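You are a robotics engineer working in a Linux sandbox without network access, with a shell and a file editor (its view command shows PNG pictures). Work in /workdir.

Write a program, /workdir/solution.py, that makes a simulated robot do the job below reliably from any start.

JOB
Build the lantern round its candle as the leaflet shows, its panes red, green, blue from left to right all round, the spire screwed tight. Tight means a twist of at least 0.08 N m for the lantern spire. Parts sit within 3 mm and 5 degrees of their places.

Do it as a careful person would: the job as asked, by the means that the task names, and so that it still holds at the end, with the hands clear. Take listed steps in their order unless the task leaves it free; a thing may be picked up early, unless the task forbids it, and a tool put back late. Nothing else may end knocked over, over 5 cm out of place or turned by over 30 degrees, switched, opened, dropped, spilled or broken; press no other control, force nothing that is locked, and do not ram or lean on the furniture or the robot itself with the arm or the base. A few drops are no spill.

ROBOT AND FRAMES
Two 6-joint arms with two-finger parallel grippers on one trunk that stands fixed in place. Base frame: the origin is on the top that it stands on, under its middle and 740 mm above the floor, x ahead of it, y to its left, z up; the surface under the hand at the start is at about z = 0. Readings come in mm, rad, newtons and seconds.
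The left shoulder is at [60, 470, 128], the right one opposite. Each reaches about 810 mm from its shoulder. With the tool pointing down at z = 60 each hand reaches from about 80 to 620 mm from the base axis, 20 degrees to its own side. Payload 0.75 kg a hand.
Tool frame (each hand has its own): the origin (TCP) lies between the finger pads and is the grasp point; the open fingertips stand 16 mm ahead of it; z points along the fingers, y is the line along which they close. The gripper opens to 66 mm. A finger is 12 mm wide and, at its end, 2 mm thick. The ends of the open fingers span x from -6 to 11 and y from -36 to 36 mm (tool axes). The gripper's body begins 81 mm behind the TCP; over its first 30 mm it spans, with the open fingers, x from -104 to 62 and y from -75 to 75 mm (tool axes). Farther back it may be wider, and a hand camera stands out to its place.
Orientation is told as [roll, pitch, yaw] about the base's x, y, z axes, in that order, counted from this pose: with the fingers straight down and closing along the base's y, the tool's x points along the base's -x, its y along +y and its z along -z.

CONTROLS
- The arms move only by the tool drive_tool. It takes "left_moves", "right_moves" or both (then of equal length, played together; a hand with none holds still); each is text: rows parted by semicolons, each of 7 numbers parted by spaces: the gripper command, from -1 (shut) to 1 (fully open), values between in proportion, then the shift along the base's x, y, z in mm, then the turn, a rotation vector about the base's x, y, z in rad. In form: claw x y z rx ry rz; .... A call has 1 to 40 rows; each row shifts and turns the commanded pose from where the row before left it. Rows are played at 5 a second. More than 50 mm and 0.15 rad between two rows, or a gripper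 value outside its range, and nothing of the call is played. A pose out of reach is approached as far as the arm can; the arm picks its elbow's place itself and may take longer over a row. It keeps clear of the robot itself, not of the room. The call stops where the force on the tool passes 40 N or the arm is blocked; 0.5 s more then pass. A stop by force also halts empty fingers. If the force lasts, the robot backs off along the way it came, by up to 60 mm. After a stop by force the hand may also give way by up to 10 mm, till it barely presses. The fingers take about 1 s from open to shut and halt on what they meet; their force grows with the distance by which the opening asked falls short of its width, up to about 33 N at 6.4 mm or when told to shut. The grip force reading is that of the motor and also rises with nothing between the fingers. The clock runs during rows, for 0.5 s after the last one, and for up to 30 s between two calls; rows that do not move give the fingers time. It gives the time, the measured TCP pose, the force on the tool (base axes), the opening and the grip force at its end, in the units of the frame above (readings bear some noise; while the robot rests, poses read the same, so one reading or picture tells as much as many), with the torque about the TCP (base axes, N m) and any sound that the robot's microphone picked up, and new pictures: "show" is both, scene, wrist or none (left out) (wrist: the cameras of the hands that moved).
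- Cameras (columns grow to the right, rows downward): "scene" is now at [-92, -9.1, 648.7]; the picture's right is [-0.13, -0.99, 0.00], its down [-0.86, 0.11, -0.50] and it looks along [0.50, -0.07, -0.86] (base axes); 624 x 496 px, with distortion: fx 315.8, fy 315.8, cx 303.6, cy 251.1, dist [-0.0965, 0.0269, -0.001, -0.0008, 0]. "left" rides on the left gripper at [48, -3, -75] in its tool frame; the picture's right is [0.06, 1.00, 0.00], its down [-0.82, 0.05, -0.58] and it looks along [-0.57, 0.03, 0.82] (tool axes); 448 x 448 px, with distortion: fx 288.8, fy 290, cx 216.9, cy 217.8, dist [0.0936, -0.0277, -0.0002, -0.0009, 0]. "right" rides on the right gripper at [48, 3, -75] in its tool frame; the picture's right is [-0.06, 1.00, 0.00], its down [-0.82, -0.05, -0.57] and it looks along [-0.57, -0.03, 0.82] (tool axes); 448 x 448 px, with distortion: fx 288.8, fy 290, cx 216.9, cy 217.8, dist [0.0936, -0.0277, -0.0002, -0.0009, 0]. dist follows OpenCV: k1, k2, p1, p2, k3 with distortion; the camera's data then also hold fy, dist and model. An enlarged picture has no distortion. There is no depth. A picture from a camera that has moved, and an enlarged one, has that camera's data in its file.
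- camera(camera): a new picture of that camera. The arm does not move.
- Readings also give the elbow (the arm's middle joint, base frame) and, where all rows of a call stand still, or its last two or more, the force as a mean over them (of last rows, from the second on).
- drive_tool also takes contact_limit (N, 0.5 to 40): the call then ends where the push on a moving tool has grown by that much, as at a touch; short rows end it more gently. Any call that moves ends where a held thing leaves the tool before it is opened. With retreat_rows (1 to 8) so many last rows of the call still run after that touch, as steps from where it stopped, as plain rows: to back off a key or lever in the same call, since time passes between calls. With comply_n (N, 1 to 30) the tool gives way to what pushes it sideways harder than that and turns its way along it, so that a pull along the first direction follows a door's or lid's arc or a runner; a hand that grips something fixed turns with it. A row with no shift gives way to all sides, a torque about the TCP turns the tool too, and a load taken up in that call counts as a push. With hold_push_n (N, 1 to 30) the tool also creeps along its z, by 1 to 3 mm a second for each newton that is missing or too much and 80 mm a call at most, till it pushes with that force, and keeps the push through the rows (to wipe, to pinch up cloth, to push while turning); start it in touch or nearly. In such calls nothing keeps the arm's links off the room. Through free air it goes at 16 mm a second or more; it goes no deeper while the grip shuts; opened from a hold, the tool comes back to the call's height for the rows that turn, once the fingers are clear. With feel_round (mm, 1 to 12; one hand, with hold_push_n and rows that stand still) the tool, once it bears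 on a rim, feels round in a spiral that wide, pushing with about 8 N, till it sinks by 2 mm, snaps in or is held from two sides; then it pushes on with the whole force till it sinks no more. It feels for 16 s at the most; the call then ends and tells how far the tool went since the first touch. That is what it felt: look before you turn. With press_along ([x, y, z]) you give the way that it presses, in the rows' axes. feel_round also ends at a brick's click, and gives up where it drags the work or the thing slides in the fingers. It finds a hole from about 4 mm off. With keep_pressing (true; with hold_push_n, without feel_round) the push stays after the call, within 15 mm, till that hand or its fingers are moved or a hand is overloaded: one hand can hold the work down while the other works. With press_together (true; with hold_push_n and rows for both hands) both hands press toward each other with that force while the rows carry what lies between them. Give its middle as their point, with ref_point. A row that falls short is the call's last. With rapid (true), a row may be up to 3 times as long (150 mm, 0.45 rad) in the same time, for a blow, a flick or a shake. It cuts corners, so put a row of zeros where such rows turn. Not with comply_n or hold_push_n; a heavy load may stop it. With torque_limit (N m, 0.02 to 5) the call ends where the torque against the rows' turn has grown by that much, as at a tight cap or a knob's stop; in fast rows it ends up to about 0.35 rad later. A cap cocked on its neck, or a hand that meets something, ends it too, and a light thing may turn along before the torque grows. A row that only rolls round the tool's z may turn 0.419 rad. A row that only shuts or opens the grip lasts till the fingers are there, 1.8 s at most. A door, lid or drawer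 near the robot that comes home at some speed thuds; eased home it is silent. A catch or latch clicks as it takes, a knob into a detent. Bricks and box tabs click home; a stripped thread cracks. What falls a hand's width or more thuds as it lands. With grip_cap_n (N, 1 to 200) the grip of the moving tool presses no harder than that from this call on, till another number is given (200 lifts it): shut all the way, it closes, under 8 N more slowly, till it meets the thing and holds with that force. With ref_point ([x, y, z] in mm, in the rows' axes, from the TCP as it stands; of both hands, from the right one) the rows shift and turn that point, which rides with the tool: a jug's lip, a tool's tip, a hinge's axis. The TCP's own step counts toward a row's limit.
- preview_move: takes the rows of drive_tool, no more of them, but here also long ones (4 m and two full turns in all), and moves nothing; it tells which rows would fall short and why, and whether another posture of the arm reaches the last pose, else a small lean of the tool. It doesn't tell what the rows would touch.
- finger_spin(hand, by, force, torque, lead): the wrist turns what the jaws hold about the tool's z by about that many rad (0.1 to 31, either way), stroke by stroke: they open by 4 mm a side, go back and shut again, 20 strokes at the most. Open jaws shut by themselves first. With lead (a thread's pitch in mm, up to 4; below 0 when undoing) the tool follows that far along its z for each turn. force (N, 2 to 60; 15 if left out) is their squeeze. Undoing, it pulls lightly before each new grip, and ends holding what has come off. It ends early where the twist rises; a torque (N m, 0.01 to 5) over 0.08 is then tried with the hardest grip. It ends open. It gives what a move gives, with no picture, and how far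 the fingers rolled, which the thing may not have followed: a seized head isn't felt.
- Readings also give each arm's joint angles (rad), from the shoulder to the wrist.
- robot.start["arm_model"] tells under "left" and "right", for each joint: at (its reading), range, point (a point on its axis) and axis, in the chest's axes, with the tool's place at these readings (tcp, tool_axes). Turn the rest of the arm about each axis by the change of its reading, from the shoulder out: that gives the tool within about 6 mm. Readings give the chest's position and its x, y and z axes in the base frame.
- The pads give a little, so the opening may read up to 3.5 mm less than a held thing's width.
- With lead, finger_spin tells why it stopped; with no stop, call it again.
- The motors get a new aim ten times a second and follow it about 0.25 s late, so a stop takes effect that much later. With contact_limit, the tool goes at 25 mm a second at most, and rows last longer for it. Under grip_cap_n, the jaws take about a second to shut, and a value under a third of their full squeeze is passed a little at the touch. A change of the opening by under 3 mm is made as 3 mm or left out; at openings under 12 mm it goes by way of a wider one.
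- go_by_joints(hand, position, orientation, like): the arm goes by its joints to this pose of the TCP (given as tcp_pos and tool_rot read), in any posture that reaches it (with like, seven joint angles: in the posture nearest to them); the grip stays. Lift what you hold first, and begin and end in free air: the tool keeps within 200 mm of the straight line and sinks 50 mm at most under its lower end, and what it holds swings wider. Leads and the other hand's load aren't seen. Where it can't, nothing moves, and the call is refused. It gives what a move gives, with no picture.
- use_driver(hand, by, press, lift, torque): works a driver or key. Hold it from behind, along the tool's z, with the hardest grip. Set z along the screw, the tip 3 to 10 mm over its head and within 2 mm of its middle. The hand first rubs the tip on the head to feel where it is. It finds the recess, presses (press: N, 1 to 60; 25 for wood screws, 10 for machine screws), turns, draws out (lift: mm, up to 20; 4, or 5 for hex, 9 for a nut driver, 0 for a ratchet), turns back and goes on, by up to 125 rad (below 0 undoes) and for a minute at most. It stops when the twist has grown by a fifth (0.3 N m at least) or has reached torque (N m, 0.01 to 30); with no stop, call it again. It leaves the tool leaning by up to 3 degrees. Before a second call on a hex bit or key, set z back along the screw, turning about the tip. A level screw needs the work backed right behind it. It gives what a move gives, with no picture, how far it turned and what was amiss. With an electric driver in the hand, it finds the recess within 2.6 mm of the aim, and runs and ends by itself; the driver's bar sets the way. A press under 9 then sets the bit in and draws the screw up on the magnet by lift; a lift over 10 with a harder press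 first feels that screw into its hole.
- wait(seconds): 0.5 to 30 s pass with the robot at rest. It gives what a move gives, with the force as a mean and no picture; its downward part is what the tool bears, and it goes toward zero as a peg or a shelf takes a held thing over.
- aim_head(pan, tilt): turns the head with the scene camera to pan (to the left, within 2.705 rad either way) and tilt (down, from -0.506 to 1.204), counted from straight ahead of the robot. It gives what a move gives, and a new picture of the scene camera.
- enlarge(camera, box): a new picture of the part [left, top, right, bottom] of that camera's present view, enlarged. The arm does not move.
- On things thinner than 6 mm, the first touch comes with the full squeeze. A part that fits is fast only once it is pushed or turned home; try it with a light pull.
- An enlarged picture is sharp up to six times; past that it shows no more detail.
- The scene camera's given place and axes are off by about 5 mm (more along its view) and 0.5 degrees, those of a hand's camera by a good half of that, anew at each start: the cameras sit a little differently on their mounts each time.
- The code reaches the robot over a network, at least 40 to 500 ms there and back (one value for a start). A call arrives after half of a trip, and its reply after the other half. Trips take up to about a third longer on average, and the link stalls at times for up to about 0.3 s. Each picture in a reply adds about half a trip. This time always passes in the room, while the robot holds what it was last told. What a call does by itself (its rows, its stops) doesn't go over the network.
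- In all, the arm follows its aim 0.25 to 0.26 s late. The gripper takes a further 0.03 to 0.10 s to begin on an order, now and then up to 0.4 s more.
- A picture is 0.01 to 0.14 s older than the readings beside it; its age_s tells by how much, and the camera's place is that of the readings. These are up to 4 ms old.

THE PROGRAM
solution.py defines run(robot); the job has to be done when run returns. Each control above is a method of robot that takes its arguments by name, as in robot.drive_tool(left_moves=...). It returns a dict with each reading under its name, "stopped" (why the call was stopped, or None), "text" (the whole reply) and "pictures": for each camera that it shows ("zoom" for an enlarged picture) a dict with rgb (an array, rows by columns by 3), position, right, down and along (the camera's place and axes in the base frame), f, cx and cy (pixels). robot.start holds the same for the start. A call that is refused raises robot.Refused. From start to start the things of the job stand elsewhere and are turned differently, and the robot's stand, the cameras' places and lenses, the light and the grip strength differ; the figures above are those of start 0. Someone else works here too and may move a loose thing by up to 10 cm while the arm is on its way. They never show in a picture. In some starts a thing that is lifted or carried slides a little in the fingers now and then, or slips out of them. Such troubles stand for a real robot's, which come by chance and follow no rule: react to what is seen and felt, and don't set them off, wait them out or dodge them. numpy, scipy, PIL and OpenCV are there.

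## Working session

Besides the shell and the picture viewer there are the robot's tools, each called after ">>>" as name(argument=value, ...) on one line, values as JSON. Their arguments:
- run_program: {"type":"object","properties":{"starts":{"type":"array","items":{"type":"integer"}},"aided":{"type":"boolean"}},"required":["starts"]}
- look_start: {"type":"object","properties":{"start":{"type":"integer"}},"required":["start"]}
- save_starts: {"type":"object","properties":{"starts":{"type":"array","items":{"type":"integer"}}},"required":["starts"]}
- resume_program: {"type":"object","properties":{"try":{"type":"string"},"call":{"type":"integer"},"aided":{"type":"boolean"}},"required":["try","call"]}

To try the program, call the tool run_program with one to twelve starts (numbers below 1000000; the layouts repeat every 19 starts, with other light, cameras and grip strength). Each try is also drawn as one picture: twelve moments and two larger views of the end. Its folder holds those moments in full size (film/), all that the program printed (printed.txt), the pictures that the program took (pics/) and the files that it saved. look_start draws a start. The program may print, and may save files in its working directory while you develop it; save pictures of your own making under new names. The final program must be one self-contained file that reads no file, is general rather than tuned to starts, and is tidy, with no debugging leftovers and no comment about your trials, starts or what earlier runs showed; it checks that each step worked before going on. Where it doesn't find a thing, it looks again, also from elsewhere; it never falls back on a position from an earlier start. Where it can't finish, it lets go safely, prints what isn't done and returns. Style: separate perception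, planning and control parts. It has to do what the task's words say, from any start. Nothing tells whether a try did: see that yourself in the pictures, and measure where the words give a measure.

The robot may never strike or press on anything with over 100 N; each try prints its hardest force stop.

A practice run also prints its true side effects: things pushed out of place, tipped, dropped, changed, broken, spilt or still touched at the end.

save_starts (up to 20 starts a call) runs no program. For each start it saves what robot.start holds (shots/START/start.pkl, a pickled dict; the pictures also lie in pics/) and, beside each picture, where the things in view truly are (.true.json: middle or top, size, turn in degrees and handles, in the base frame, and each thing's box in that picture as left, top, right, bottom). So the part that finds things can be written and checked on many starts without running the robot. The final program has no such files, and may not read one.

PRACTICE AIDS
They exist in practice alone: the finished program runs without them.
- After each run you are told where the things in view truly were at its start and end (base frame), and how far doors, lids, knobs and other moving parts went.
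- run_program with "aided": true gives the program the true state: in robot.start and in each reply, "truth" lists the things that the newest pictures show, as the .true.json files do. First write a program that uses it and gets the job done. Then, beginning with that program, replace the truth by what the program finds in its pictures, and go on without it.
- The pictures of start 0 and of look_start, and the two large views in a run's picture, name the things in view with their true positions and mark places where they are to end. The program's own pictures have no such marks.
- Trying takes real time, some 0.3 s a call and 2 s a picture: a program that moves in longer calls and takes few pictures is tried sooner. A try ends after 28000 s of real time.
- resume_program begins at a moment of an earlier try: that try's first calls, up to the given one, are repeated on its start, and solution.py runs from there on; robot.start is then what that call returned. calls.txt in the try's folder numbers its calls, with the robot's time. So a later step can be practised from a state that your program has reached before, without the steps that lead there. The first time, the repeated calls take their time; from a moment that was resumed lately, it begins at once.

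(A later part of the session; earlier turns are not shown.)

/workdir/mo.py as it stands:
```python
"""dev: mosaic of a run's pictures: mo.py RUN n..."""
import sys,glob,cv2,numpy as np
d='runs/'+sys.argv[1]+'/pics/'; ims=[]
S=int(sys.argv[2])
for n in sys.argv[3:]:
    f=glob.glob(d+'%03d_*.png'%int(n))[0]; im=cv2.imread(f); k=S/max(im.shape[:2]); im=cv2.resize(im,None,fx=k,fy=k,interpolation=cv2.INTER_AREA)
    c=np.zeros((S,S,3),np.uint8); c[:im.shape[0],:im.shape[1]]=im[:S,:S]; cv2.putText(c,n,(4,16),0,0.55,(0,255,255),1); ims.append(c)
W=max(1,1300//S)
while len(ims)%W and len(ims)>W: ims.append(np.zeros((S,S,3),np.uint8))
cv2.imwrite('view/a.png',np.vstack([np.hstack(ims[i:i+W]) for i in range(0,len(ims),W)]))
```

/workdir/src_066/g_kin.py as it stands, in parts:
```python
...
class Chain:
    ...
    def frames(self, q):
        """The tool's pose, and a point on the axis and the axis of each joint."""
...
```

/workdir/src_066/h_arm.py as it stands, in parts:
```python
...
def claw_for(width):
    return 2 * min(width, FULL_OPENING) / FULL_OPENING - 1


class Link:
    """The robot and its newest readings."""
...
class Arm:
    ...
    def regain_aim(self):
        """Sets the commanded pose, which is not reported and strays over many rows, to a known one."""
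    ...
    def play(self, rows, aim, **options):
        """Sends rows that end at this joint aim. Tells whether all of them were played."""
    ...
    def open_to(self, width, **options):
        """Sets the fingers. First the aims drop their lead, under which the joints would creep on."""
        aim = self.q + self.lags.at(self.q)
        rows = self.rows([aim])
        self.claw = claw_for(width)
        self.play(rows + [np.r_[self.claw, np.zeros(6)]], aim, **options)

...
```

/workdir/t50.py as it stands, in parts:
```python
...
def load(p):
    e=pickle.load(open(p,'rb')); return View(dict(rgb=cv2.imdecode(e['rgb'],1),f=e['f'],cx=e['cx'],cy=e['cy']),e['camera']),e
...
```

>>> resume_program(try="068_start1006", call=438)

```text
start 1006: the program ran to its end; ended at 887 s after 5 calls; force stops 0; side effects: none; picture: runs/070_start1006/film.png
truly, at the start (base frame, mm): lantern foot middle [324.0, 76.0, 17.0], turned -106.0 degrees; candle stub middle [99.0, 285.0, 30.0], turned 98.0 degrees; lantern post middle [347.0, 454.0, 66.0], turned 15.0 degrees; lantern post middle [362.0, 396.0, 66.0], turned 15.0 degrees; lantern post middle [377.0, 337.0, 66.0], turned 15.0 degrees; lantern post middle [405.0, 469.0, 66.0], turned 15.0 degrees; lantern post middle [420.0, 411.0, 66.0], turned 15.0 degrees; lantern post middle [435.0, 353.0, 66.0], turned 15.0 degrees; red pane middle [227.0, -214.0, 57.0], turned -98.0 degrees; green pane middle [284.0, -305.0, 57.0], turned -98.0 degrees; blue pane middle [239.0, -133.0, 57.0], turned -98.0 degrees; red pane middle [308.0, -143.0, 57.0], turned -98.0 degrees; green pane middle [215.0, -295.0, 57.0], turned -98.0 degrees; blue pane middle [296.0, -224.0, 57.0], turned -98.0 degrees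; lantern roof middle [545.0, -31.0, 40.0], turned 46.0 degrees; lantern spire middle [32.0, 262.0, 14.0], turned -170.0 degrees
truly, at the end (base frame, mm): lantern foot middle [179.0, 3.0, 17.0], turned -122.0 degrees; lantern post middle [129.0, 35.0, 73.0], turned -92.0 degrees; lantern post middle [177.0, -56.0, 73.0], turned -92.0 degrees; lantern post middle [126.0, -24.0, 73.0], turned -33.0 degrees; red pane middle [128.0, 5.0, 80.0], turned 87.0 degrees; green pane middle [152.0, -40.0, 80.0], turned -33.0 degrees; lantern roof middle [179.0, 3.0, 160.0], turned 54.0 degrees; lantern spire middle [179.0, 3.0, 212.0], turned 168.0 degrees; pane block middle [260.0, -219.0, 14.0], turned -98.0 degrees
spin [176.0, 6.0, 214.1] [1.302, 0.433, 0.0, 1.011, 0.056, 1.695, -2.508] None None ['fingers rolled: 3.997', 'strokes: 2']
regain [176.0, 6.0, 214.3] [1.302, 0.433, 0.0, 1.011, 0.056, 1.695, -2.508] None [ 1.3   0.41  1.    0.06  1.7  -2.51] []
open [176.1, 6.0, 214.5] [1.302, 0.433, 0.0, 1.009, 0.056, 1.695, -2.508] None [ 1.3   0.41  1.    0.06  1.7  -2.51] ["left joints allow a turn about the tool's z of: [0.524, -5.411]"]
roll [176.4, 5.9, 215.3] [1.302, 0.433, 0.0, 1.007, 0.056, 1.696, 1.489] None [1.3  0.41 1.   0.06 1.7  1.5 ] ["left joints allow a turn about the tool's z of: [4.538, -1.571]"]
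```

```bash
cd /workdir && cat > solution.py <<'E'
def run(robot):
    print(robot.start['text'])
E
```

```text
(no output)
```

>>> resume_program(try="068_start1006", call=440)

```text
start 1006: the program ran to its end; ended at 882 s after 0 calls; force stops 0; side effects: none; picture: runs/071_start1006/film.png
truly, at the start (base frame, mm): lantern foot middle [324.0, 76.0, 17.0], turned -106.0 degrees; candle stub middle [99.0, 285.0, 30.0], turned 98.0 degrees; lantern post middle [347.0, 454.0, 66.0], turned 15.0 degrees; lantern post middle [362.0, 396.0, 66.0], turned 15.0 degrees; lantern post middle [377.0, 337.0, 66.0], turned 15.0 degrees; lantern post middle [405.0, 469.0, 66.0], turned 15.0 degrees; lantern post middle [420.0, 411.0, 66.0], turned 15.0 degrees; lantern post middle [435.0, 353.0, 66.0], turned 15.0 degrees; red pane middle [227.0, -214.0, 57.0], turned -98.0 degrees; green pane middle [284.0, -305.0, 57.0], turned -98.0 degrees; blue pane middle [239.0, -133.0, 57.0], turned -98.0 degrees; red pane middle [308.0, -143.0, 57.0], turned -98.0 degrees; green pane middle [215.0, -295.0, 57.0], turned -98.0 degrees; blue pane middle [296.0, -224.0, 57.0], turned -98.0 degrees; lantern roof middle [545.0, -31.0, 40.0], turned 46.0 degrees; lantern spire middle [32.0, 262.0, 14.0], turned -170.0 degrees
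truly, at the end (base frame, mm): lantern foot middle [179.0, 3.0, 17.0], turned -122.0 degrees; lantern post middle [129.0, 35.0, 73.0], turned -92.0 degrees; lantern post middle [177.0, -56.0, 73.0], turned -92.0 degrees; lantern post middle [127.0, -25.0, 73.0], turned -32.0 degrees; red pane middle [128.0, 5.0, 80.0], turned 88.0 degrees; green pane middle [152.0, -40.0, 80.0], turned -32.0 degrees; lantern roof middle [179.0, 3.0, 160.0], turned 54.0 degrees; lantern spire middle [179.0, 3.0, 212.0], turned 167.0 degrees; pane block middle [260.0, -219.0, 14.0], turned -98.0 degrees
time_s: 881.4
left_tcp_pos: [175.2, 5.9, 213.0]
left_tool_rot: [0.045, -0.029, 2.47]
left_force: [-0.4, 4.3, -3.1]
left_wrist_torque: [-0.21, 0.0, 0.03]
left_width: 44.1
left_grip_force: 0.0
left_joint angles: [1.306, 0.431, 0.0, 1.018, 0.054, 1.689, -2.503]
left_elbow: [107.1, 297.1, 376.1]
right_tcp_pos: [259.5, -467.4, 303.6]
right_tool_rot: [0.023, -0.028, -0.064]
right_force: [0.2, 0.3, 0.0]
right_wrist_torque: [-0.01, 0.02, 0.0]
right_width: 45.9
right_grip_force: 0.0
right_joint angles: [-0.007, -0.51, 0.0, 1.796, 0.021, 1.826, 0.061]
right_elbow: [-33.9, -468.9, 419.2]
chest position: [0.1, -0.1, 128.0]
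chest axes: [[1.0, 0.0, 0.0], [0.0, 1.0, 0.0], [0.0, 0.0, 1.0]]
head pan, tilt: [0.002, 1.002]
```

>>> resume_program(try="068_start1006", call=442)

```text
start 1006: the program ran to its end; ended at 887 s after 0 calls; force stops 0; side effects: none; picture: runs/072_start1006/film.png
truly, at the start (base frame, mm): lantern foot middle [324.0, 76.0, 17.0], turned -106.0 degrees; candle stub middle [99.0, 285.0, 30.0], turned 98.0 degrees; lantern post middle [347.0, 454.0, 66.0], turned 15.0 degrees; lantern post middle [362.0, 396.0, 66.0], turned 15.0 degrees; lantern post middle [377.0, 337.0, 66.0], turned 15.0 degrees; lantern post middle [405.0, 469.0, 66.0], turned 15.0 degrees; lantern post middle [420.0, 411.0, 66.0], turned 15.0 degrees; lantern post middle [435.0, 353.0, 66.0], turned 15.0 degrees; red pane middle [227.0, -214.0, 57.0], turned -98.0 degrees; green pane middle [284.0, -305.0, 57.0], turned -98.0 degrees; blue pane middle [239.0, -133.0, 57.0], turned -98.0 degrees; red pane middle [308.0, -143.0, 57.0], turned -98.0 degrees; green pane middle [215.0, -295.0, 57.0], turned -98.0 degrees; blue pane middle [296.0, -224.0, 57.0], turned -98.0 degrees; lantern roof middle [545.0, -31.0, 40.0], turned 46.0 degrees; lantern spire middle [32.0, 262.0, 14.0], turned -170.0 degrees
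truly, at the end (base frame, mm): lantern foot middle [179.0, 3.0, 17.0], turned -122.0 degrees; lantern post middle [129.0, 35.0, 73.0], turned -92.0 degrees; lantern post middle [177.0, -56.0, 73.0], turned -92.0 degrees; lantern post middle [127.0, -25.0, 73.0], turned -32.0 degrees; red pane middle [128.0, 5.0, 80.0], turned 88.0 degrees; green pane middle [152.0, -40.0, 80.0], turned -32.0 degrees; lantern roof middle [179.0, 3.0, 160.0], turned 54.0 degrees; lantern spire middle [179.0, 3.0, 212.0], turned 167.0 degrees; pane block middle [260.0, -219.0, 14.0], turned -98.0 degrees
time_s: 886.6
left_tcp_pos: [175.4, 5.2, 214.3]
left_tool_rot: [-0.014, 0.054, 0.174]
left_force: [1.6, -3.4, 2.3]
left_wrist_torque: [0.11, 0.0, 0.0]
left_width: 39.9
left_grip_force: 0.0
left_joint angles: [1.304, 0.431, 0.0, 1.012, 0.056, 1.689, 1.485]
left_elbow: [107.1, 297.1, 376.1]
right_tcp_pos: [259.5, -467.4, 303.6]
right_tool_rot: [0.023, -0.028, -0.064]
right_force: [0.2, 0.3, 0.0]
right_wrist_torque: [-0.01, 0.02, 0.0]
right_width: 45.9
right_grip_force: 0.0
right_joint angles: [-0.007, -0.51, 0.0, 1.796, 0.021, 1.826, 0.061]
right_elbow: [-33.9, -468.9, 419.2]
left joints allow a turn about the tool's z of: [4.538, -1.571]
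chest position: [0.1, -0.1, 128.0]
chest axes: [[1.0, 0.0, 0.0], [0.0, 1.0, 0.0], [0.0, 0.0, 1.0]]
head pan, tilt: [0.002, 1.002]
```

```bash
cd /workdir && sed -n 452,470p runs/068_start1006/calls.txt | tr '\n' ';' && cat > solution.py <<'E'
def short(r): print([l for l in r['text'].split('\n') if not l.startswith(('right_','chest','head','left_elbow'))])
def tr(r): print([(t['name'][8:],t['centre'],t['yaw'],t['tilt']) for t in r.get('truth',[]) if any(k in t['name'] for k in ('roof','spire','foot'))])
def run(robot):
    short(robot.start); tr(robot.camera(camera='left'))
    short(robot.finger_spin(hand='left',by=4.0,torque=0.18,lead=1.0)); tr(robot.camera(camera='left'))
E
```

```text
452 931.1 s drive_tool;453 969.4 s finger_spin;454 970.5 s go_by_joints;455 972.8 s drive_tool;456 974.8 s drive_tool;457 975.1 s enlarge;458 975.7 s enlarge;459 977.5 s drive_tool;460 978.9 s drive_tool;461 980.1 s go_by_joints;462 984.2 s drive_tool;463 984.5 s enlarge;464 985.4 s enlarge;465 986.8 s go_by_joints;466 990.9 s drive_tool;467 991.2 s enlarge;468 992.2 s enlarge;469 994.1 s drive_tool;470 995.5 s drive_tool;
```

>>> resume_program(try="068_start1006", call=445, aided=true)

```text
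start 1006: the program ran to its end; ended at 935 s after 3 calls; force stops 0; side effects: none; picture: runs/073_start1006/film.png
truly, at the start (base frame, mm): lantern foot middle [324.0, 76.0, 17.0], turned -106.0 degrees; candle stub middle [99.0, 285.0, 30.0], turned 98.0 degrees; lantern post middle [347.0, 454.0, 66.0], turned 15.0 degrees; lantern post middle [362.0, 396.0, 66.0], turned 15.0 degrees; lantern post middle [377.0, 337.0, 66.0], turned 15.0 degrees; lantern post middle [405.0, 469.0, 66.0], turned 15.0 degrees; lantern post middle [420.0, 411.0, 66.0], turned 15.0 degrees; lantern post middle [435.0, 353.0, 66.0], turned 15.0 degrees; red pane middle [227.0, -214.0, 57.0], turned -98.0 degrees; green pane middle [284.0, -305.0, 57.0], turned -98.0 degrees; blue pane middle [239.0, -133.0, 57.0], turned -98.0 degrees; red pane middle [308.0, -143.0, 57.0], turned -98.0 degrees; green pane middle [215.0, -295.0, 57.0], turned -98.0 degrees; blue pane middle [296.0, -224.0, 57.0], turned -98.0 degrees; lantern roof middle [545.0, -31.0, 40.0], turned 46.0 degrees; lantern spire middle [32.0, 262.0, 14.0], turned -170.0 degrees
truly, at the end (base frame, mm): lantern foot middle [179.0, 3.0, 17.0], turned -122.0 degrees; lantern post middle [129.0, 35.0, 73.0], turned -93.0 degrees; lantern post middle [177.0, -57.0, 73.0], turned -93.0 degrees; lantern post middle [182.0, 63.0, 73.0], turned -33.0 degrees; lantern post middle [126.0, -25.0, 73.0], turned -33.0 degrees; red pane middle [127.0, 6.0, 80.0], turned 87.0 degrees; green pane middle [151.0, -40.0, 80.0], turned -33.0 degrees; lantern roof middle [179.0, 3.0, 160.0], turned 56.0 degrees; lantern spire middle [179.0, 3.0, 212.0], turned 148.0 degrees; pane block middle [260.0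, -219.0, 14.0], turned -98.0 degrees
['time_s: 889.1', 'left_tcp_pos: [175.5, 5.3, 212.7]', 'left_tool_rot: [-0.01, 0.054, 0.18]', 'left_force: [1.1, -1.3, 3.0]', 'left_wrist_torque: [0.01, 0.02, 0.02]', 'left_width: 39.9', 'left_grip_force: 0.0', 'left_joint angles: [1.304, 0.433, 0.0, 1.016, 0.056, 1.688, 1.491]', "left joints allow a turn about the tool's z of: [4.538, -1.571]"]
[('foot', [179.0, 3.0, 17.0], -122.0, 0), ('roof', [179.0, 3.0, 160.0], 54.0, 0), ('spire', [179.0, 3.0, 212.0], 167.0, 0)]
['time_s: 934.5', 'left_tcp_pos: [175.4, 5.2, 215.7]', 'left_tool_rot: [-0.063, 0.023, -1.387]', 'left_force: [-0.1, 0.0, 0.0]', 'left_mean force: [-0.18, 0.27, -0.33]', 'left_wrist_torque: [0.06, 0.04, -0.02]', 'left_width: 65.7', 'left_grip_force: 0.2', 'left_joint angles: [1.302, 0.466, 0.0, 0.951, 0.061, 1.752, -0.075]', 'fingers rolled: 1.152', 'strokes: 2', 'stopped: the twist at the wrist rose to the torque asked for']
[('foot', [179.0, 3.0, 17.0], -122.0, 0), ('roof', [179.0, 3.0, 160.0], 56.0, 0), ('spire', [179.0, 3.0, 212.0], 148.0, 0)]
```

```bash
cd /workdir && cat > solution.py <<'E'
def short(r): print([l for l in r['text'].split('\n') if not l.startswith(('right_','chest','head','left_elbow'))])
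def tr(r): print([(t['name'][8:],t['centre'],t['yaw'],t['tilt']) for t in r.get('truth',[]) if any(k in t['name'] for k in ('roof','spire','foot'))])
def run(robot):
    short(robot.start); tr(robot.camera(camera='left'))
E
```

```text
(no output)
```

>>> resume_program(try="068_start1006", call=446, aided=true)

```text
start 1006: the program ran to its end; ended at 923 s after 1 calls; force stops 0; side effects: none; picture: runs/074_start1006/film.png
truly, at the start (base frame, mm): lantern foot middle [324.0, 76.0, 17.0], turned -106.0 degrees; candle stub middle [99.0, 285.0, 30.0], turned 98.0 degrees; lantern post middle [347.0, 454.0, 66.0], turned 15.0 degrees; lantern post middle [362.0, 396.0, 66.0], turned 15.0 degrees; lantern post middle [377.0, 337.0, 66.0], turned 15.0 degrees; lantern post middle [405.0, 469.0, 66.0], turned 15.0 degrees; lantern post middle [420.0, 411.0, 66.0], turned 15.0 degrees; lantern post middle [435.0, 353.0, 66.0], turned 15.0 degrees; red pane middle [227.0, -214.0, 57.0], turned -98.0 degrees; green pane middle [284.0, -305.0, 57.0], turned -98.0 degrees; blue pane middle [239.0, -133.0, 57.0], turned -98.0 degrees; red pane middle [308.0, -143.0, 57.0], turned -98.0 degrees; green pane middle [215.0, -295.0, 57.0], turned -98.0 degrees; blue pane middle [296.0, -224.0, 57.0], turned -98.0 degrees; lantern roof middle [545.0, -31.0, 40.0], turned 46.0 degrees; lantern spire middle [32.0, 262.0, 14.0], turned -170.0 degrees
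truly, at the end (base frame, mm): lantern foot middle [179.0, 3.0, 17.0], turned -122.0 degrees; lantern post middle [128.0, 35.0, 73.0], turned -92.0 degrees; lantern post middle [177.0, -56.0, 73.0], turned -92.0 degrees; lantern post middle [126.0, -25.0, 73.0], turned -32.0 degrees; red pane middle [127.0, 5.0, 80.0], turned 88.0 degrees; green pane middle [151.0, -40.0, 80.0], turned -32.0 degrees; lantern roof middle [179.0, 3.0, 160.0], turned 55.0 degrees; lantern spire middle [179.0, 3.0, 212.0], turned 147.0 degrees; pane block middle [260.0, -219.0, 14.0], turned -98.0 degrees
['time_s: 922.7', 'left_tcp_pos: [176.6, 4.1, 252.0]', 'left_tool_rot: [-0.052, 0.019, -1.342]', 'left_force: [1.0, -0.5, -0.5]', 'left_wrist_torque: [0.0, 0.01, 0.01]', 'left_width: 66.0', 'left_grip_force: 0.0', 'left_joint angles: [1.304, 0.51, 0.0, 0.752, 0.056, 1.901, -0.021]', 'stopped: the force on the tool changed by as much as was asked; the commanded pose is now the measured one', 'fingers rolled: 0.785', 'strokes: 1']
[('foot', [179.0, 3.0, 17.0], -122.0, 0), ('roof', [179.0, 3.0, 160.0], 55.0, 0), ('spire', [179.0, 3.0, 212.0], 147.0, 0)]
```

>>> resume_program(try="068_start1006", call=452, aided=true)

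```text
start 1006: the program ran to its end; ended at 932 s after 1 calls; force stops 0; side effects: none; picture: runs/075_start1006/film.png
truly, at the start (base frame, mm): lantern foot middle [324.0, 76.0, 17.0], turned -106.0 degrees; candle stub middle [99.0, 285.0, 30.0], turned 98.0 degrees; lantern post middle [347.0, 454.0, 66.0], turned 15.0 degrees; lantern post middle [362.0, 396.0, 66.0], turned 15.0 degrees; lantern post middle [377.0, 337.0, 66.0], turned 15.0 degrees; lantern post middle [405.0, 469.0, 66.0], turned 15.0 degrees; lantern post middle [420.0, 411.0, 66.0], turned 15.0 degrees; lantern post middle [435.0, 353.0, 66.0], turned 15.0 degrees; red pane middle [227.0, -214.0, 57.0], turned -98.0 degrees; green pane middle [284.0, -305.0, 57.0], turned -98.0 degrees; blue pane middle [239.0, -133.0, 57.0], turned -98.0 degrees; red pane middle [308.0, -143.0, 57.0], turned -98.0 degrees; green pane middle [215.0, -295.0, 57.0], turned -98.0 degrees; blue pane middle [296.0, -224.0, 57.0], turned -98.0 degrees; lantern roof middle [545.0, -31.0, 40.0], turned 46.0 degrees; lantern spire middle [32.0, 262.0, 14.0], turned -170.0 degrees
truly, at the end (base frame, mm): lantern foot middle [179.0, 3.0, 17.0], turned -122.0 degrees; lantern post middle [128.0, 35.0, 73.0], turned -92.0 degrees; lantern post middle [177.0, -56.0, 73.0], turned -92.0 degrees; lantern post middle [126.0, -25.0, 73.0], turned -32.0 degrees; red pane middle [127.0, 5.0, 80.0], turned 88.0 degrees; green pane middle [151.0, -40.0, 80.0], turned -32.0 degrees; lantern roof middle [179.0, 3.0, 160.0], turned 55.0 degrees; lantern spire middle [179.0, 3.0, 212.0], turned 147.0 degrees; pane block middle [260.0, -219.0, 14.0], turned -98.0 degrees
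['time_s: 931.1', 'left_tcp_pos: [174.1, 4.3, 213.4]', 'left_tool_rot: [-0.007, 0.053, 0.18]', 'left_force: [4.0, -10.7, 4.0]', 'left_wrist_torque: [0.15, 0.1, -0.01]', 'left_width: 39.9', 'left_grip_force: 0.0', 'left_joint angles: [1.309, 0.438, 0.0, 1.005, 0.054, 1.695, 1.496]', "left joints allow a turn about the tool's z of: [4.538, -1.571]"]
[('foot', [179.0, 3.0, 17.0], -122.0, 0), ('roof', [179.0, 3.0, 160.0], 55.0, 0), ('spire', [179.0, 3.0, 212.0], 147.0, 0)]
```

```bash
cd /workdir && grep -h "stroke\|finger_spin\|regrip\|STOPPED" runs/061_start403/log.txt runs/061_start407/log.txt | cut -c1-150 | tail -44; grep -h "finger_spin" runs/0[3-6]*/log.txt | grep STOPPED | sed 's/.*STOPPED//' | sed 's/0\.[0-9]* N/x N/' | sort | uniq -c
```

```text
 709.9 c385   regrip [ 0.48  1.5  -1.   -0.11 -0.08 -0.  ] spire [-0.11 -0.02  3.57]
 714.9 c387   stroke 3.57 27.30 [-0.12  0.1   0.03]
 718.7 c391   regrip [ 0.61  0.59 -1.31 -0.08 -0.14 -0.  ] spire [-0.12  0.01  3.22]
 723.8 c393   stroke 3.22 27.60 [-0.06 -0.05  0.01]
 727.5 c397   regrip [ 0.05  1.59 -1.17  0.09 -0.33 -0.  ] spire [-0.16  0.07  2.67]
 732.5 c399   stroke 2.67 28.60 [-0.22  0.06  0.  ]
 736.2 c403   regrip [-0.2   1.72 -0.62  0.18 -0.24  0.  ] spire [-0.21  0.1   2.18]
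 741.4 c405   stroke 2.18 28.60 [-0.05  0.03  0.  ]
 745.1 c409   regrip [-0.42  1.53  0.12  0.23 -0.25 -0.  ] spire [-0.17  0.13  1.83]
 750.3 c411   stroke 1.83 27.90 [-0.12  0.02  0.05]
 754.0 c415   regrip [ 0.1   1.59  0.5   0.24 -0.26  0.  ] spire [-0.18  0.14  1.35]
 759.1 c417   stroke 1.35 26.90 [-0.07 -0.02  0.02]
 763.2 c421   regrip [ 0.95  1.31  0.59  0.34 -0.3  -0.  ] spire [-0.21  0.17  0.79]
 773.4 c422 finger_spin 4.00 2 None
 779.1 c427   regrip [ 0.5   1.18  1.07  0.34 -0.36  0.  ] spire [-0.2   0.17  0.21]
 794.2 c428 finger_spin 0.14 2 None
 798.0 c433   regrip [ 1.01  0.39  1.12  0.06 -0.44  0.  ] spire [-0.23  0.13  0.14]
 702.5 c385   regrip [ 0.41  0.34  0.33  0.56  0.03 -0.  ] spire [-0.    0.15  3.67]
 707.7 c387   stroke 3.67 28.20 [ 0.02 -0.06  0.  ]
 711.4 c391   regrip [-0.31  0.03  1.73  0.61  0.02 -0.  ] spire [-0.1   0.16  3.23]
 716.6 c393   stroke 3.23 28.60 [-0.04 -0.03  0.02]
 720.3 c397   regrip [-0.45  0.03  3.63  0.66  0.19  0.  ] spire [-0.18  0.13  2.68]
 726.7 c400   stroke 2.68 27.50 [0.1  0.01 0.01]
 730.4 c404   regrip [ 0.32  0.57  1.13  0.13 -0.11  0.  ] spire [-0.22  0.17  2.22]
 735.6 c406   stroke 2.22 27.20 [-0.06  0.01  0.01]
 739.3 c410   regrip [ 0.56  0.91  1.33  0.15 -0.06 -0.  ] spire [-0.19  0.12  1.74]
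 744.3 c412   stroke 1.74 27.50 [-0.13 -0.02  0.03]
 748.0 c416   regrip [ 0.01  0.16  0.58  0.11 -0.04 -0.  ] spire [-0.27  0.13  1.15]
 753.0 c418   stroke 1.15 28.60 [-0.2   0.1   0.02]
 756.9 c422   regrip [ 0.43  0.39  1.01  0.15 -0.06  0.  ] spire [-0.2   0.12  0.86]
 761.9 c424   stroke 0.86 28.60 [ 0.   -0.02  0.02]
 765.6 c428   regrip [ 0.27  0.9   2.18  0.41 -0.03  0.  ] spire [-0.21  0.15  0.3 ]
 783.9 c430 finger_spin 1.61 3 None
 788.5 c435   regrip [-1.24  0.61  1.46 -0.33  0.24  0.  ] spire [-0.29  0.15  0.11]
      1  finger_spin it turns too hard, or the strokes slip, at about x N m
      1  finger_spin the force on the tool changed by as much as was asked; the commanded pose is now the measured one
      3  finger_spin the jaws are shut, and hold nothing
     28  finger_spin the twist at the wrist rose to the torque asked for
```

```bash
cd /workdir && cat > solution.py <<'E'
import sys; sys.path[:0]=['/workdir','/workdir/src']
from m_job import *
import pickle
def tr(r): return [(t['name'][8:12],t['centre'],t['yaw'],t['tilt']) for t in r.get('truth',[]) if any(k in t['name'] for k in ('roof','spire','foot'))]
def run(robot):
    link=Link(robot); link.readings['pictures']={'left':robot.camera(camera='left')['pictures']['left']}
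    link.readings.setdefault('arm_model',pickle.load(open('/workdir/shots/200/start.pkl','rb'))['arm_model'])
    arm=Arm(link,'left'); arm.claw=claw_for(40)
    def p(n): R=link.readings; print(n,R['left_tcp_pos'],round(arm.q[5],3),R['left_width'],R['left_wrist_torque'],R['left_force'],R.get('stopped'),tr(robot.camera(camera='left')))
    def roll(angle,step,**o):
        if arm.aim is None: arm.regain_aim()
        count=1+int(abs(angle)/step); change=angle*arm.chain.roll_sense
        row=np.r_[arm.claw,0,0,0,arm.chain.frames(arm.aim)[2][5]*change/count]
        return arm.play([row]*count,arm.aim+change*np.eye(6)[5],**o)
    for tq,step in ((0.1,0.08),(0.18,0.08),(0.18,0.08),(0.25,0.15)):
        arm.open_to(0,grip_cap_n=200); p('shut')
        roll(1.5,step,torque_limit=tq); p(f'roll {tq}')
        arm.open_to(40); arm.roll(-1.5-arm.q[5]*arm.chain.roll_sense); p('back')
    for tq in (0.06,0.09,0.12,0.2):
        arm.open_to(0); roll(-0.8,0.05,torque_limit=tq); p(f'undo {tq}'); arm.open_to(40); arm.roll(-0.5-arm.q[5]*arm.chain.roll_sense)
E
```

```text
(no output)
```

>>> resume_program(try="068_start1006", call=445, aided=true)

```text
start 1006: the program ran to its end; ended at 957 s after 56 calls; force stops 0; side effects: none; picture: runs/076_start1006/film.png
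truly, at the start (base frame, mm): lantern foot middle [324.0, 76.0, 17.0], turned -106.0 degrees; candle stub middle [99.0, 285.0, 30.0], turned 98.0 degrees; lantern post middle [347.0, 454.0, 66.0], turned 15.0 degrees; lantern post middle [362.0, 396.0, 66.0], turned 15.0 degrees; lantern post middle [377.0, 337.0, 66.0], turned 15.0 degrees; lantern post middle [405.0, 469.0, 66.0], turned 15.0 degrees; lantern post middle [420.0, 411.0, 66.0], turned 15.0 degrees; lantern post middle [435.0, 353.0, 66.0], turned 15.0 degrees; red pane middle [227.0, -214.0, 57.0], turned -98.0 degrees; green pane middle [284.0, -305.0, 57.0], turned -98.0 degrees; blue pane middle [239.0, -133.0, 57.0], turned -98.0 degrees; red pane middle [308.0, -143.0, 57.0], turned -98.0 degrees; green pane middle [215.0, -295.0, 57.0], turned -98.0 degrees; blue pane middle [296.0, -224.0, 57.0], turned -98.0 degrees; lantern roof middle [545.0, -31.0, 40.0], turned 46.0 degrees; lantern spire middle [32.0, 262.0, 14.0], turned -170.0 degrees
truly, at the end (base frame, mm): lantern foot middle [179.0, 3.0, 17.0], turned -122.0 degrees; lantern post middle [129.0, 35.0, 73.0], turned -92.0 degrees; lantern post middle [178.0, -56.0, 73.0], turned -92.0 degrees; lantern post middle [127.0, -25.0, 73.0], turned -32.0 degrees; red pane middle [128.0, 5.0, 80.0], turned 89.0 degrees; lantern roof middle [179.0, 3.0, 160.0], turned 62.0 degrees; lantern spire middle [179.0, 3.0, 213.0], turned -113.0 degrees; pane block middle [260.0, -219.0, 14.0], turned -98.0 degrees
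0), ('spir', [179.0, 3.0, 212.0], 146.0, 0)]
shut [176.4, 5.0, 214.3] 1.494 26.4 [0.0, 0.03, 0.03] [0.3, -3.2, 1.3] None [('foot', [179.0, 3.0, 17.0], -122.0, 0), ('roof', [180.0, 3.0, 160.0], 54.0, 0), ('spir', [180.0, 3.0, 212.0], 145.0, 0)]
roll 0.18 [176.5, 4.8, 214.4] 1.468 26.4 [0.21, 0.15, -0.07] [1.3, -3.5, 2.2] stopped in row 3 (left hand): the torque grew by the amount asked; the commanded pose is now the measured one [('foot', [179.0, 3.0, 17.0], -122.0, 0), ('roof', [180.0, 3.0, 160.0], 53.0, 0), ('spir', [180.0, 3.0, 212.0], 145.0, 0)]
back [176.6, 4.4, 214.8] 1.494 40.5 [-0.05, 0.04, 0.0] [-0.5, -1.4, -0.6] None [('foot', [179.0, 3.0, 17.0], -122.0, 0), ('roof', [179.0, 3.0, 160.0], 54.0, 0), ('spir', [179.0, 3.0, 212.0], 145.0, 0)]
shut [176.6, 4.5, 215.1] 1.494 26.4 [-0.21, 0.01, 0.0] [-0.9, 6.5, 0.1] None [('foot', [179.0, 3.0, 17.0], -122.0, 0), ('roof', [180.0, 2.0, 160.0], 53.0, 0), ('spir', [180.0, 2.0, 213.0], 145.0, 0)]
roll 0.25 [176.3, 3.8, 215.2] 1.457 26.7 [0.19, 0.08, -0.01] [0.1, -3.8, 2.0] stopped in row 3 (left hand): the torque grew by the amount asked; the commanded pose is now the measured one [('foot', [179.0, 3.0, 17.0], -122.0, 0), ('roof', [181.0, 2.0, 160.0], 54.0, 0), ('spir', [181.0, 2.0, 213.0], 145.0, 0)]
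back [176.4, 3.6, 215.4] 1.495 40.5 [0.04, 0.04, 0.0] [0.7, -1.0, -0.6] None [('foot', [179.0, 3.0, 17.0], -122.0, 0), ('roof', [180.0, 3.0, 160.0], 55.0, 0), ('spir', [180.0, 3.0, 212.0], 146.0, 0)]
undo 0.06 [177.2, 3.5, 215.5] 1.665 26.4 [0.08, -0.05, 0.02] [-0.2, 1.4, 0.3] stopped in row 6 (left hand): the torque grew by the amount asked; the commanded pose is now the measured one [('foot', [179.0, 3.0, 17.0], -122.0, 0), ('roof', [180.0, 1.0, 160.0], 61.0, 0), ('spir', [181.0, 1.0, 213.0], 154.0, 0)]
undo 0.09 [177.6, 3.6, 217.1] 0.588 27.9 [0.05, 0.03, 0.02] [-0.1, 0.8, 0.9] stopped in row 4 (left hand): the torque grew by the amount asked; the commanded pose is now the measured one [('foot', [179.0, 3.0, 17.0], -122.0, 0), ('roof', [180.0, 3.0, 160.0], 61.0, 0), ('spir', [181.0, 3.0, 213.0], 158.0, 0)]
undo 0.12 [178.1, 4.4, 218.3] 1.303 27.9 [0.01, 0.06, -0.05] [-1.1, 5.3, 0.8] None [('foot', [179.0, 3.0, 17.0], -122.0, 0), ('roof', [180.0, 2.0, 161.0], 63.0, 1), ('spir', [180.0, 2.0, 213.0], -157.0, 1)]
undo 0.2 [178.4, 4.6, 220.3] 1.31 26.1 [0.09, 0.03, -0.05] [0.0, 0.5, 0.1] None [('foot', [179.0, 3.0, 17.0], -122.0, 0), ('roof', [180.0, 2.0, 161.0], 63.0, 1), ('spir', [180.0, 2.0, 214.0], -112.0, 1)]
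```

```bash
cd /workdir && head -6 runs/076_start1006/printed.txt | sed 's/; the commanded pose is now the measured one//' | cut -c1-330; sed -n 446,462p runs/076_start1006/calls.txt | tr '\n' ';'; head -20 runs/076_start1006/calls.txt | tr '\n' ';'
```

```text
shut [175.4, 6.0, 212.1] 1.491 27.9 [0.12, 0.03, 0.0] [-2.0, 3.3, -0.6] None [('foot', [179.0, 3.0, 17.0], -122.0, 0), ('roof', [179.0, 4.0, 160.0], 54.0, 0), ('spir', [179.0, 4.0, 213.0], 167.0, 0)]
roll 0.1 [175.7, 5.4, 212.4] 1.256 27.9 [0.19, 0.11, 0.0] [1.4, -3.9, 1.7] stopped in row 4 (left hand): the torque grew by the amount asked [('foot', [179.0, 3.0, 17.0], -122.0, 0), ('roof', [179.0, 3.0, 160.0], 54.0, 0), ('spir', [180.0, 3.0, 213.0], 154.0, 0)]
back [175.7, 5.6, 213.1] 1.488 39.9 [-0.13, -0.05, -0.01] [-1.4, 7.3, -4.4] None [('foot', [179.0, 3.0, 17.0], -122.0, 0), ('roof', [179.0, 3.0, 160.0], 54.0, 0), ('spir', [179.0, 3.0, 212.0], 154.0, 0)]
shut [175.6, 5.7, 213.9] 1.494 27.6 [-0.2, 0.03, 0.0] [-1.7, 7.4, -0.1] None [('foot', [179.0, 3.0, 17.0], -122.0, 0), ('roof', [179.0, 3.0, 160.0], 54.0, 0), ('spir', [179.0, 3.0, 213.0], 154.0, 0)]
roll 0.18 [176.5, 5.2, 214.2] 1.302 27.6 [0.16, 0.13, 0.01] [0.3, -4.1, 2.1] stopped in row 4 (left hand): the torque grew by the amount asked [('foot', [179.0, 3.0, 17.0], -122.0, 0), ('roof', [180.0, 3.0, 160.0], 54.0, 0), ('spir', [180.0, 3.0, 213.0], 145.0, 0)]
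back [176.3, 5.0, 214.2] 1.487 39.6 [-0.2, -0.05, -0.01] [0.1, 2.4, -2.7] None [('foot', [179.0, 3.0, 17.0], -122.0, 0), ('roof', [179.0, 3.0, 160.0], 54.0, 0), ('spir', [179.0, 3.0, 212.0], 146.0, 0)]
446 889.4 s camera;447 890.6 s go_by_joints;448 892.0 s drive_tool;449 892.3 s camera;450 894.6 s drive_tool;451 894.9 s camera;452 896.1 s go_by_joints;453 897.5 s drive_tool;454 898.5 s drive_tool;455 898.9 s camera;456 900.5 s drive_tool;457 900.8 s camera;458 902.7 s drive_tool;459 903.1 s camera;460 904.3 s go_by_joints;461 905.7 s drive_tool;462 906.9 s drive_tool;1 0.9 s go_by_joints;2 5.5 s drive_tool;3 6.5 s go_by_joints;4 12.0 s drive_tool;5 13.4 s aim_head;6 15.2 s enlarge;7 16.8 s aim_head;8 24.4 s enlarge;9 25.6 s enlarge;10 26.7 s enlarge;11 27.9 s enlarge;12 29.0 s enlarge;13 30.8 s aim_head;14 34.4 s enlarge;15 36.3 s aim_head;16 42.5 s enlarge;17 44.5 s aim_head;18 47.2 s enlarge;19 49.1 s aim_head;20 58.6 s enlarge;
```

```bash
cd /workdir; cat src/k_grasps.py | sed -n 1,175p; sed -n 60,205p src/f_survey.py
```

```text
from j_planner import *
from itertools import product
# =============================================================================
# Planning: grasps, viewpoints and the building site
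# =============================================================================

STANDOFF, HOVER = 35.0, 12.0
FOOT_ROOM = 100.0


def grip(height, azimuth, tilt, pad=PAD):
    """The tool's pose in a part's frame: the pads meet its axis at that height, from above at no tilt."""
    return shift(z=height) @ turn(EZ, azimuth) @ turn(EY, -tilt) @ pose(axes=FINGERS_DOWN) @ pose(-pad)


class Handling:
    """How an upright part is gripped, how deep it sits in its rack and in its seat, and how well to aim it."""

    def __init__(self, width, play, heights, azimuths, tilts, rack_depth, seat_depth, aim=1.0, pad=PAD):
        self.width, self.play, self.height = width, play, heights[0]
        self.rack_depth, self.seat_depth, self.aim = rack_depth, seat_depth, aim
        self.grips = [(0.5 * rank + (tilt / 18) ** 2 + 0.2 * (tilt < 0), grip(height, azimuth, tilt * DEG, pad))
                      for rank, height in enumerate(heights) for tilt in tilts
                      for azimuth in np.arange(azimuths) * 2 * np.pi / azimuths]


HANDLING = {
    "foot": Handling(29.0, 10, [27], 36, [0, 12, 24], 0, 0),
    "candle": Handling(22.0, 12, [44], 12, [0, 12, 24, 36], 0, 17),
    "post": Handling(15.8, 9, [62, 70, 79], 24, [0, 10, 20, 30], 16, PEG_LENGTH),
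    "pane": Handling(3.0, 10, [50, 60, 38], 2, [0, 8, 16, 24, 32, -8, -16], 18, POST_TOP - FOOT_TOP),
    "roof": Handling(26.0, 12, [61.5], 12, [0, 12, 24, 36], 0, 9),
    "spire": Handling(28.0, 8, [12.5], 12, [0], 0, STUD_TOP - KNOB_TOP, aim=0.7, pad=PAD * EZ),
}
# Held by its edges, a pane can be set in with the hand leaning across it, which reaches the far slots.
# It leans so that the camera faces the pane.
HANDLING["pane"].grips += [(2 + (tilt / 18) ** 3, grip(82, side * np.pi / 2, tilt * DEG))
                           for tilt in (12, 18, 24, 30) for side in (-1, 1)]
LYING_HEIGHTS = {"candle": [44, 30, 14], "post": [80, 56, 30, 100], "pane": [62, 40, 16, 84], "spire": [10.5]}
LYING_PLAY, LEANS = 6.0, (0, 15, -15, 27, -27)
PUSH = 55.0


def grip_width(part, grasp):
    """How wide the part is between the fingers; a pane may be held by its faces or by its edges."""
    return PANE_WIDTH if part.name == "pane" and abs(grasp[0, 1]) > 0.7 else HANDLING[part.name].width


def opening_for(part, grasp):
    play = LYING_PLAY if part.lying else HANDLING[part.name].play
    return min(FULL_OPENING, grip_width(part, grasp) + 2 * play)


def depth_in(part, base):
    handling = HANDLING[part.name]
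    return handling.rack_depth if base.name.endswith("rack") else handling.seat_depth


def lift_for(part):
    """How high a part is lifted so that it is clear even if it slides in the fingers."""
    return HANDLING[part.name].rack_depth + HOVER + part.slide


def backed_off(part, grasp, gap):
    """The grasp drawn back along the fingers till their tips are that far from the part."""
    return grasp @ shift(z=min(0.0, apply(inverse(grasp), part.shape.corners)[:, 2].min()) - FINGERTIP - gap)


def plan_transfer(planner, part, start, seats, depth, grips):
    """The best grasp for taking a part at a start and setting it that deep into one of the seats; and its cost."""
    above, inside, lifted = shift(z=depth + 2 * HOVER), shift(z=0.3 * depth), shift(z=lift_for(part))
    options = {}
    for cost, grasp in grips:
        opening = opening_for(part, grasp)
        taking = [start @ backed_off(part, grasp, STANDOFF), start @ grasp, lifted @ start @ grasp]
        if all(planner.posture(tool)[0] < np.inf for tool in taking):
            if box_gap(apply(inverse(grasp), part.shape.skin), 0, hand_boxes(opening)) > 1:
                options.setdefault((grip_width(part, grasp), opening), []).extend(
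                    (cost, [*taking, above @ seat @ grasp, inside @ seat @ grasp], grasp) for seat in seats)
    choices = [planner.choose(alike, hand_boxes(*widths)) for widths, alike in options.items()]
    return min(choices, key=lambda choice: choice[1], default=(None, np.inf))


def usual_grips(part):
    """The grips in which a part can be set down upright."""
    return slanted_grips(part) if part.lying else HANDLING[part.name].grips


def plan_grasp(planner, part, seats, depth=0.0, grips=usual_grips):
    """The best of grips(part) for taking a part from where it is, or None."""
    return plan_transfer(planner, part, part.pose, seats, depth, grips(part))[0]


def plan_lying_places(planner, part, spots, seats, depth):
    """The poses at the spots from which a lying part can be taken at a slant and stood in a seat, the best first."""
    places, grips = lying_places(part, spots), slanted_grips(part, [0])
    costs = np.array([plan_transfer(planner, part, place, seats, depth, grips)[1] for place in places])
    return [places[k] for k in np.argsort(costs) if costs[k] < costs.min() + 2.5]


def pushing_grips(part, goal):
    """The grips in which one finger pushes the part to its goal."""
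    way = unit((inverse(part.pose) @ goal)[:3, 3])
    return [(cost + 20 * (1 - abs(way @ grasp[:3, 1])), grasp) for cost, grasp in HANDLING[part.name].grips]


def underside(part):
    """The turn about a lying part's axis that takes its x axis to the side on which it lies."""
    angle = heading(-part.pose[2, :3])
    return turn(EZ, np.copysign(np.pi / 2, angle) if part.name == "pane" else angle)


def lying_grips(part, heights, slants, leans):
    """The grips on a lying part in which the fingers make these angles with its axis and lean so far aside.

    They are drawn back till the fingertips reach just to its underside, or less far if it lies on something.
    """
    floor = apply(inverse(underside(part)), part.shape.corners)[:, 0].max()
    floor *= 0.5 if part.middle[2] > floor + 5 else 1.0
    grips = []
    for (order, height), (rank, slant) in product(enumerate(heights), enumerate(slants)):
        for aside, (azimuth, sign) in product([0] if part.name == "pane" else leans, ((0, 1), (np.pi, -1))):
            grasp = grip(height, azimuth + aside * DEG, sign * slant * DEG)
            half = opening_for(part, underside(part) @ grasp) / 2 + 2
            tips = np.vstack([FINGER_END + side * half * EY for side in (-1, 1)])
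            back = max(0.0, apply(grasp, tips)[:, 0].max() - floor)
            if back < 5 or not aside:
                grips.append((order + 0.3 * rank + abs(aside) / 12, underside(part) @ shift(x=-back) @ grasp))
    return grips


def slanted_grips(part, leans=LEANS):
    """The grips in which a lying part can be stood up."""
    return lying_grips(part, LYING_HEIGHTS[part.name][:1], (55, 48, 42, 62), leans)


def carrying_grips(part):
    """The grips in which a part can be put somewhere else just as it rests."""
    if not part.lying:
        return [(abs(tilt) / 15, grip(HANDLING[part.name].height, azimuth, tilt * DEG))
                for tilt in (0, 20, 35, 50, -20, -35) for azimuth in np.arange(12) * np.pi / 6]
    slants = lean(part.pose) / DEG + np.array([0, -15, 15, -30, 30, -42, 42])
    return lying_grips(part, LYING_HEIGHTS[part.name], slants, LEANS)


def standing_places(part, spots):
    """Upright poses at the spots. A part that was lying is set on its rim, from where it rocks upright."""
    places = [upright((*spot, 0), yaw) for spot in spots for yaw in np.arange(12) * np.pi / 6]
    if part.holder is not None or not part.lying:
        return places
    rim = shift(x=0.7 * part.shape.bounds[1, 0])
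    return [place @ rim @ turn(EY, 10 * DEG) @ inverse(underside(part) @ rim) for place in places]


def lying_places(part, spots):
    """Poses at the spots in which a lying part is level and has the same side down."""
    laid = turn(EY, np.pi / 2) @ inverse(underside(part)) @ pose(-part.centre)
    return [part.settled(upright((*spot, 0), yaw) @ laid) for spot in spots for yaw in np.arange(12) * np.pi / 6]


def resting_places(part, spots):
    """Poses at the spots in which the part leans as it does now and touches the table."""
    over_origin = shift(*-part.middle[:2]) @ part.pose
    return [part.settled(upright((*spot, 0), yaw) @ over_origin) for spot in spots for yaw in np.arange(12) * np.pi / 6]


def plan_push(world, planner, part):
    """The poses in which shut fingers hover, begin and end a push that takes a part into the open; or None."""
    skin, sunk = apply(part.pose, part.shape.skin), overlap(world, part, part.pose)
    height = skin[:, 2].min() + min(4.0, 0.3 * np.ptp(skin[:, 2]))
    leanings = [np.eye(4)] + [turn(polar(1, azimuth), tilt * DEG)
                              for tilt in (20, 38) for azimuth in np.arange(8) * np.pi / 4]
    hands = [leaning @ turn(EZ, roll) @ pose(axes=FINGERS_DOWN) @ pose(-FINGER_END.mean(0))
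             for leaning in leanings for roll in np.arange(4) * np.pi / 2]
    options = []

def likely_pixels(view, world, thing, count=6):
    """Where the view shows patches of the thing's colour that no known thing accounts for."""
    mask = own_colour(view, world, thing).astype(np.float32)
    for other in world.known([thing, *world.load_of(thing), world.post_rack, world.pane_rack]):
        if other.colour == thing.colour or other is world.leaflet:
            mask[covered(view, other, 4)] = 0
    rows, columns = np.indices(mask.shape)
    usual = thing.resting(0.0, TIPPINGS.get(thing.name, (0,))[0] * DEG)
    mask *= on_table(view, np.stack([columns, rows], -1), apply(usual, thing.centre)[2])
    scale = view.f / np.linalg.norm(view.at_height(view.size / 2, 0) - view.eye)
    size = scale * np.sqrt(np.prod(np.sort(np.ptp(thing.shape.bounds, axis=0))[1:]))
    density = cv2.GaussianBlur(mask, (0, 0), size / 4) - 0.7 * cv2.GaussianBlur(mask, (0, 0), size / 1.5)
    found = []
    while len(found) < count and density.max() > 0.06:
        row, column = np.unravel_index(density.argmax(), density.shape)
        found.append((column, row))
        density[np.hypot(rows - row, columns - column) < 0.8 * size] = 0
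    return found


def resting_poses(view, thing, pixel, ground, tipped):
    """How a thing that is tipped by that angle, its middle seen at the pixel, may rest on the ground."""
    def in_sight(where):
        middle = apply(where, thing.centre)
        return pose(view.at_height(pixel, middle[2]) - middle) @ where

    span = 360 if tipped else 90 if thing.name == "leaflet" else 360 // thing.symmetry
    step = 4 if tipped and thing.name == "post" else 10
    yaws = [0] if not tipped and thing.symmetry == ROUND else range(-span // 2, span // 2, step)
    poses = [in_sight(thing.resting(thing.last_yaw + yaw * DEG, tipped * DEG)) for yaw in yaws]
    raised = [in_sight(shift(z=15) @ where) for where in poses]
    return poses + [in_sight(ground.settle(thing, where)) for where in raised if ground.bears(thing, where)]


def overlap(world, thing, where):
    """How deep the thing in this pose would reach into the other things."""
    points = apply(where, thing.shape.skin)
    return max(shape.depth_of(apply(inverse(screen_pose), points)) for shape, screen_pose, _ in world.screens(thing))


def credit(view, world, thing, found, screens):
    """How well a fit is borne out by edges and colour, how much of it is in view, and whether it has room."""
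    shape = world.assembly(thing)
    in_view = len(Outline(view, shape, found.pose, screens).points) / (len(Outline(view, shape, found.pose).points) + 1)
    share = shares_of(view, thing, found.pose, screens, [own_colour(view, world, thing)])[0]
    middle = apply(found.pose, thing.centre)
    missed = not thing.large and any(np.linalg.norm(middle - place) < 15 for place in thing.misses)
    return (found.support * min(1.0, share / 0.45) * min(1.0, in_view / 0.4) * (0.75 if missed else 1.0)
            * np.interp(overlap(world, thing, found.pose), (8, 16), (1, 0)))


@contextmanager
def as_seen(view, world, fingers):
    """Each camera errs in its own way, so for a while the known things stand where this view shows them."""
    kept = [(thing, thing.local) for thing in world.load_of(None)]
    try:
        for thing, _ in kept:
            if thing is not world.leaflet and view.contains(view.project(thing.middle)):
                found = find_near(view, world, thing, fingers, 15, 0)
                if found.support > SURE:
                    thing.local = found.pose
        yield
    finally:
        for thing, local in kept:
            thing.local = local


def search(view, look, world, thing, fingers):
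    """Searches a view, and close-ups of it that look(points, border) gives. Gives the credit and the best pose."""
    shape, screens = world.assembly(thing), [*world.screens(thing), *fingers]
    size, ground = np.ptp(shape.bounds, axis=0).max(), world.ground(thing)

    def examine(view, groups, reach):
        fits = [best_fit(view, shape, guesses, reach, ON_TABLE, screens) for guesses in groups]
        return max([(credit(view, world, thing, found, screens), found.pose) for found in fits], key=itemgetter(0))

    def all_ways(view, pixel):
        return [resting_poses(view, thing, pixel, ground, tipped) for tipped in TIPPINGS.get(thing.name, (0,))]

    def rests(where):
        return [thing.settled(where)] + ([ground.settle(thing, where)] if ground.bears(thing, where) else [])

    rough = [examine(view, all_ways(view, pixel), 0.3 * size) for pixel in likely_pixels(view, world, thing)]
    best = 0.0, None
    for _, where in sorted(rough, key=itemgetter(0), reverse=True)[:4]:
        close = look(apply(where, shape.corners), 20)
        if thing.large:
            groups = [[where @ turn(EZ, angle * DEG) for angle in np.arange(-7.5, 8, 1.5)]]
        else:
            groups = all_ways(close, close.project(apply(where, thing.centre)))
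        score, where = examine(close, groups, 18)
        if score < CERTAIN and thing.misses:
            again = examine(close, [variants(thing, rest, 10) for rest in rests(where)], 8)
            score, where = max((score, where), again, key=itemgetter(0))
        show(close, shape, Fit(where, score, 0, None), f"search {thing.name} {np.array([r[0] for r in rough])}")  # dev
        rest = min(rests(where), key=lambda rest: np.linalg.norm(difference(rest, where) * SWAY))
        best = max(best, (score, rest), key=itemgetter(0))
        if score > CERTAIN:
            break
    return best


def shares_of(view, part, where, screens, masks):
    """For each mask, the share of the part's visible surface that lies in it."""
    points = apply(where, part.shape.skin)
    points += 0.15 * (apply(where, part.centre) - points)
    points = points[view.contains(view.project(points))]
    for shape, screen_pose, _ in screens:
        local = inverse(screen_pose)
        points = points[~shape.hides(apply(local, view.eye), apply(local, points), 1.0)]
    columns, rows = np.round(view.project(points)).astype(int).T
    return np.array([mask[rows, columns].sum() / (len(points) + 5) for mask in masks])


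def colour_shares(view, part, where, screens, colours):
    return shares_of(view, part, where, screens, [coloured(view, colour) for colour in colours])


def search_places(view, world, part, base, places, screens):
    """The part's pose, if the view shows it in one of these places of a rack or the foot."""
    screens = world.screens(part) + screens
    rolls = np.arange(-60, 60, 12) if part.name == "post" and base is not world.foot else [0]
    reach = 25 if base is world.pane_rack else 3
    best, best_score = None, SURE
    for place in places:
        guesses = [base.pose @ place @ turn(EZ, roll * DEG) for roll in rolls]
        found = best_fit(view, part.shape, guesses, reach, NEAR_BY, screens)
        off = np.abs((inverse(base.pose @ place) @ found.pose)[:3, 3]) - (reach + 1, 4, 4)
        share = colour_shares(view, part, found.pose, screens, [part.colour])[0]
        score = found.support * min(1.0, share / 0.45, found.count / 40) * (off.max() < 0)
        show(view, part.shape, found, f"place {part.name} {score:.2f} {share:.2f}", base.pose @ place)  # dev
        if score > best_score:
            best, best_score = found.pose, score
    return best


def sort_panes(view, world):
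    """Notes which of the panes in the rack has which colour."""
    panes = world.load_of(world.pane_rack)
    colours = [pane.colour for pane in panes]
    shares = [colour_shares(view, pane, pane.pose, world.screens(pane), colours) for pane in panes]
    places = [pane.local for pane in panes]
    for k, place in zip(linear_sum_assignment(shares, maximize=True)[1], places):
        panes[k].local = place
    log("pane shares", np.sort(shares, axis=1)[:, [-1, -3]].T)  # dev
```

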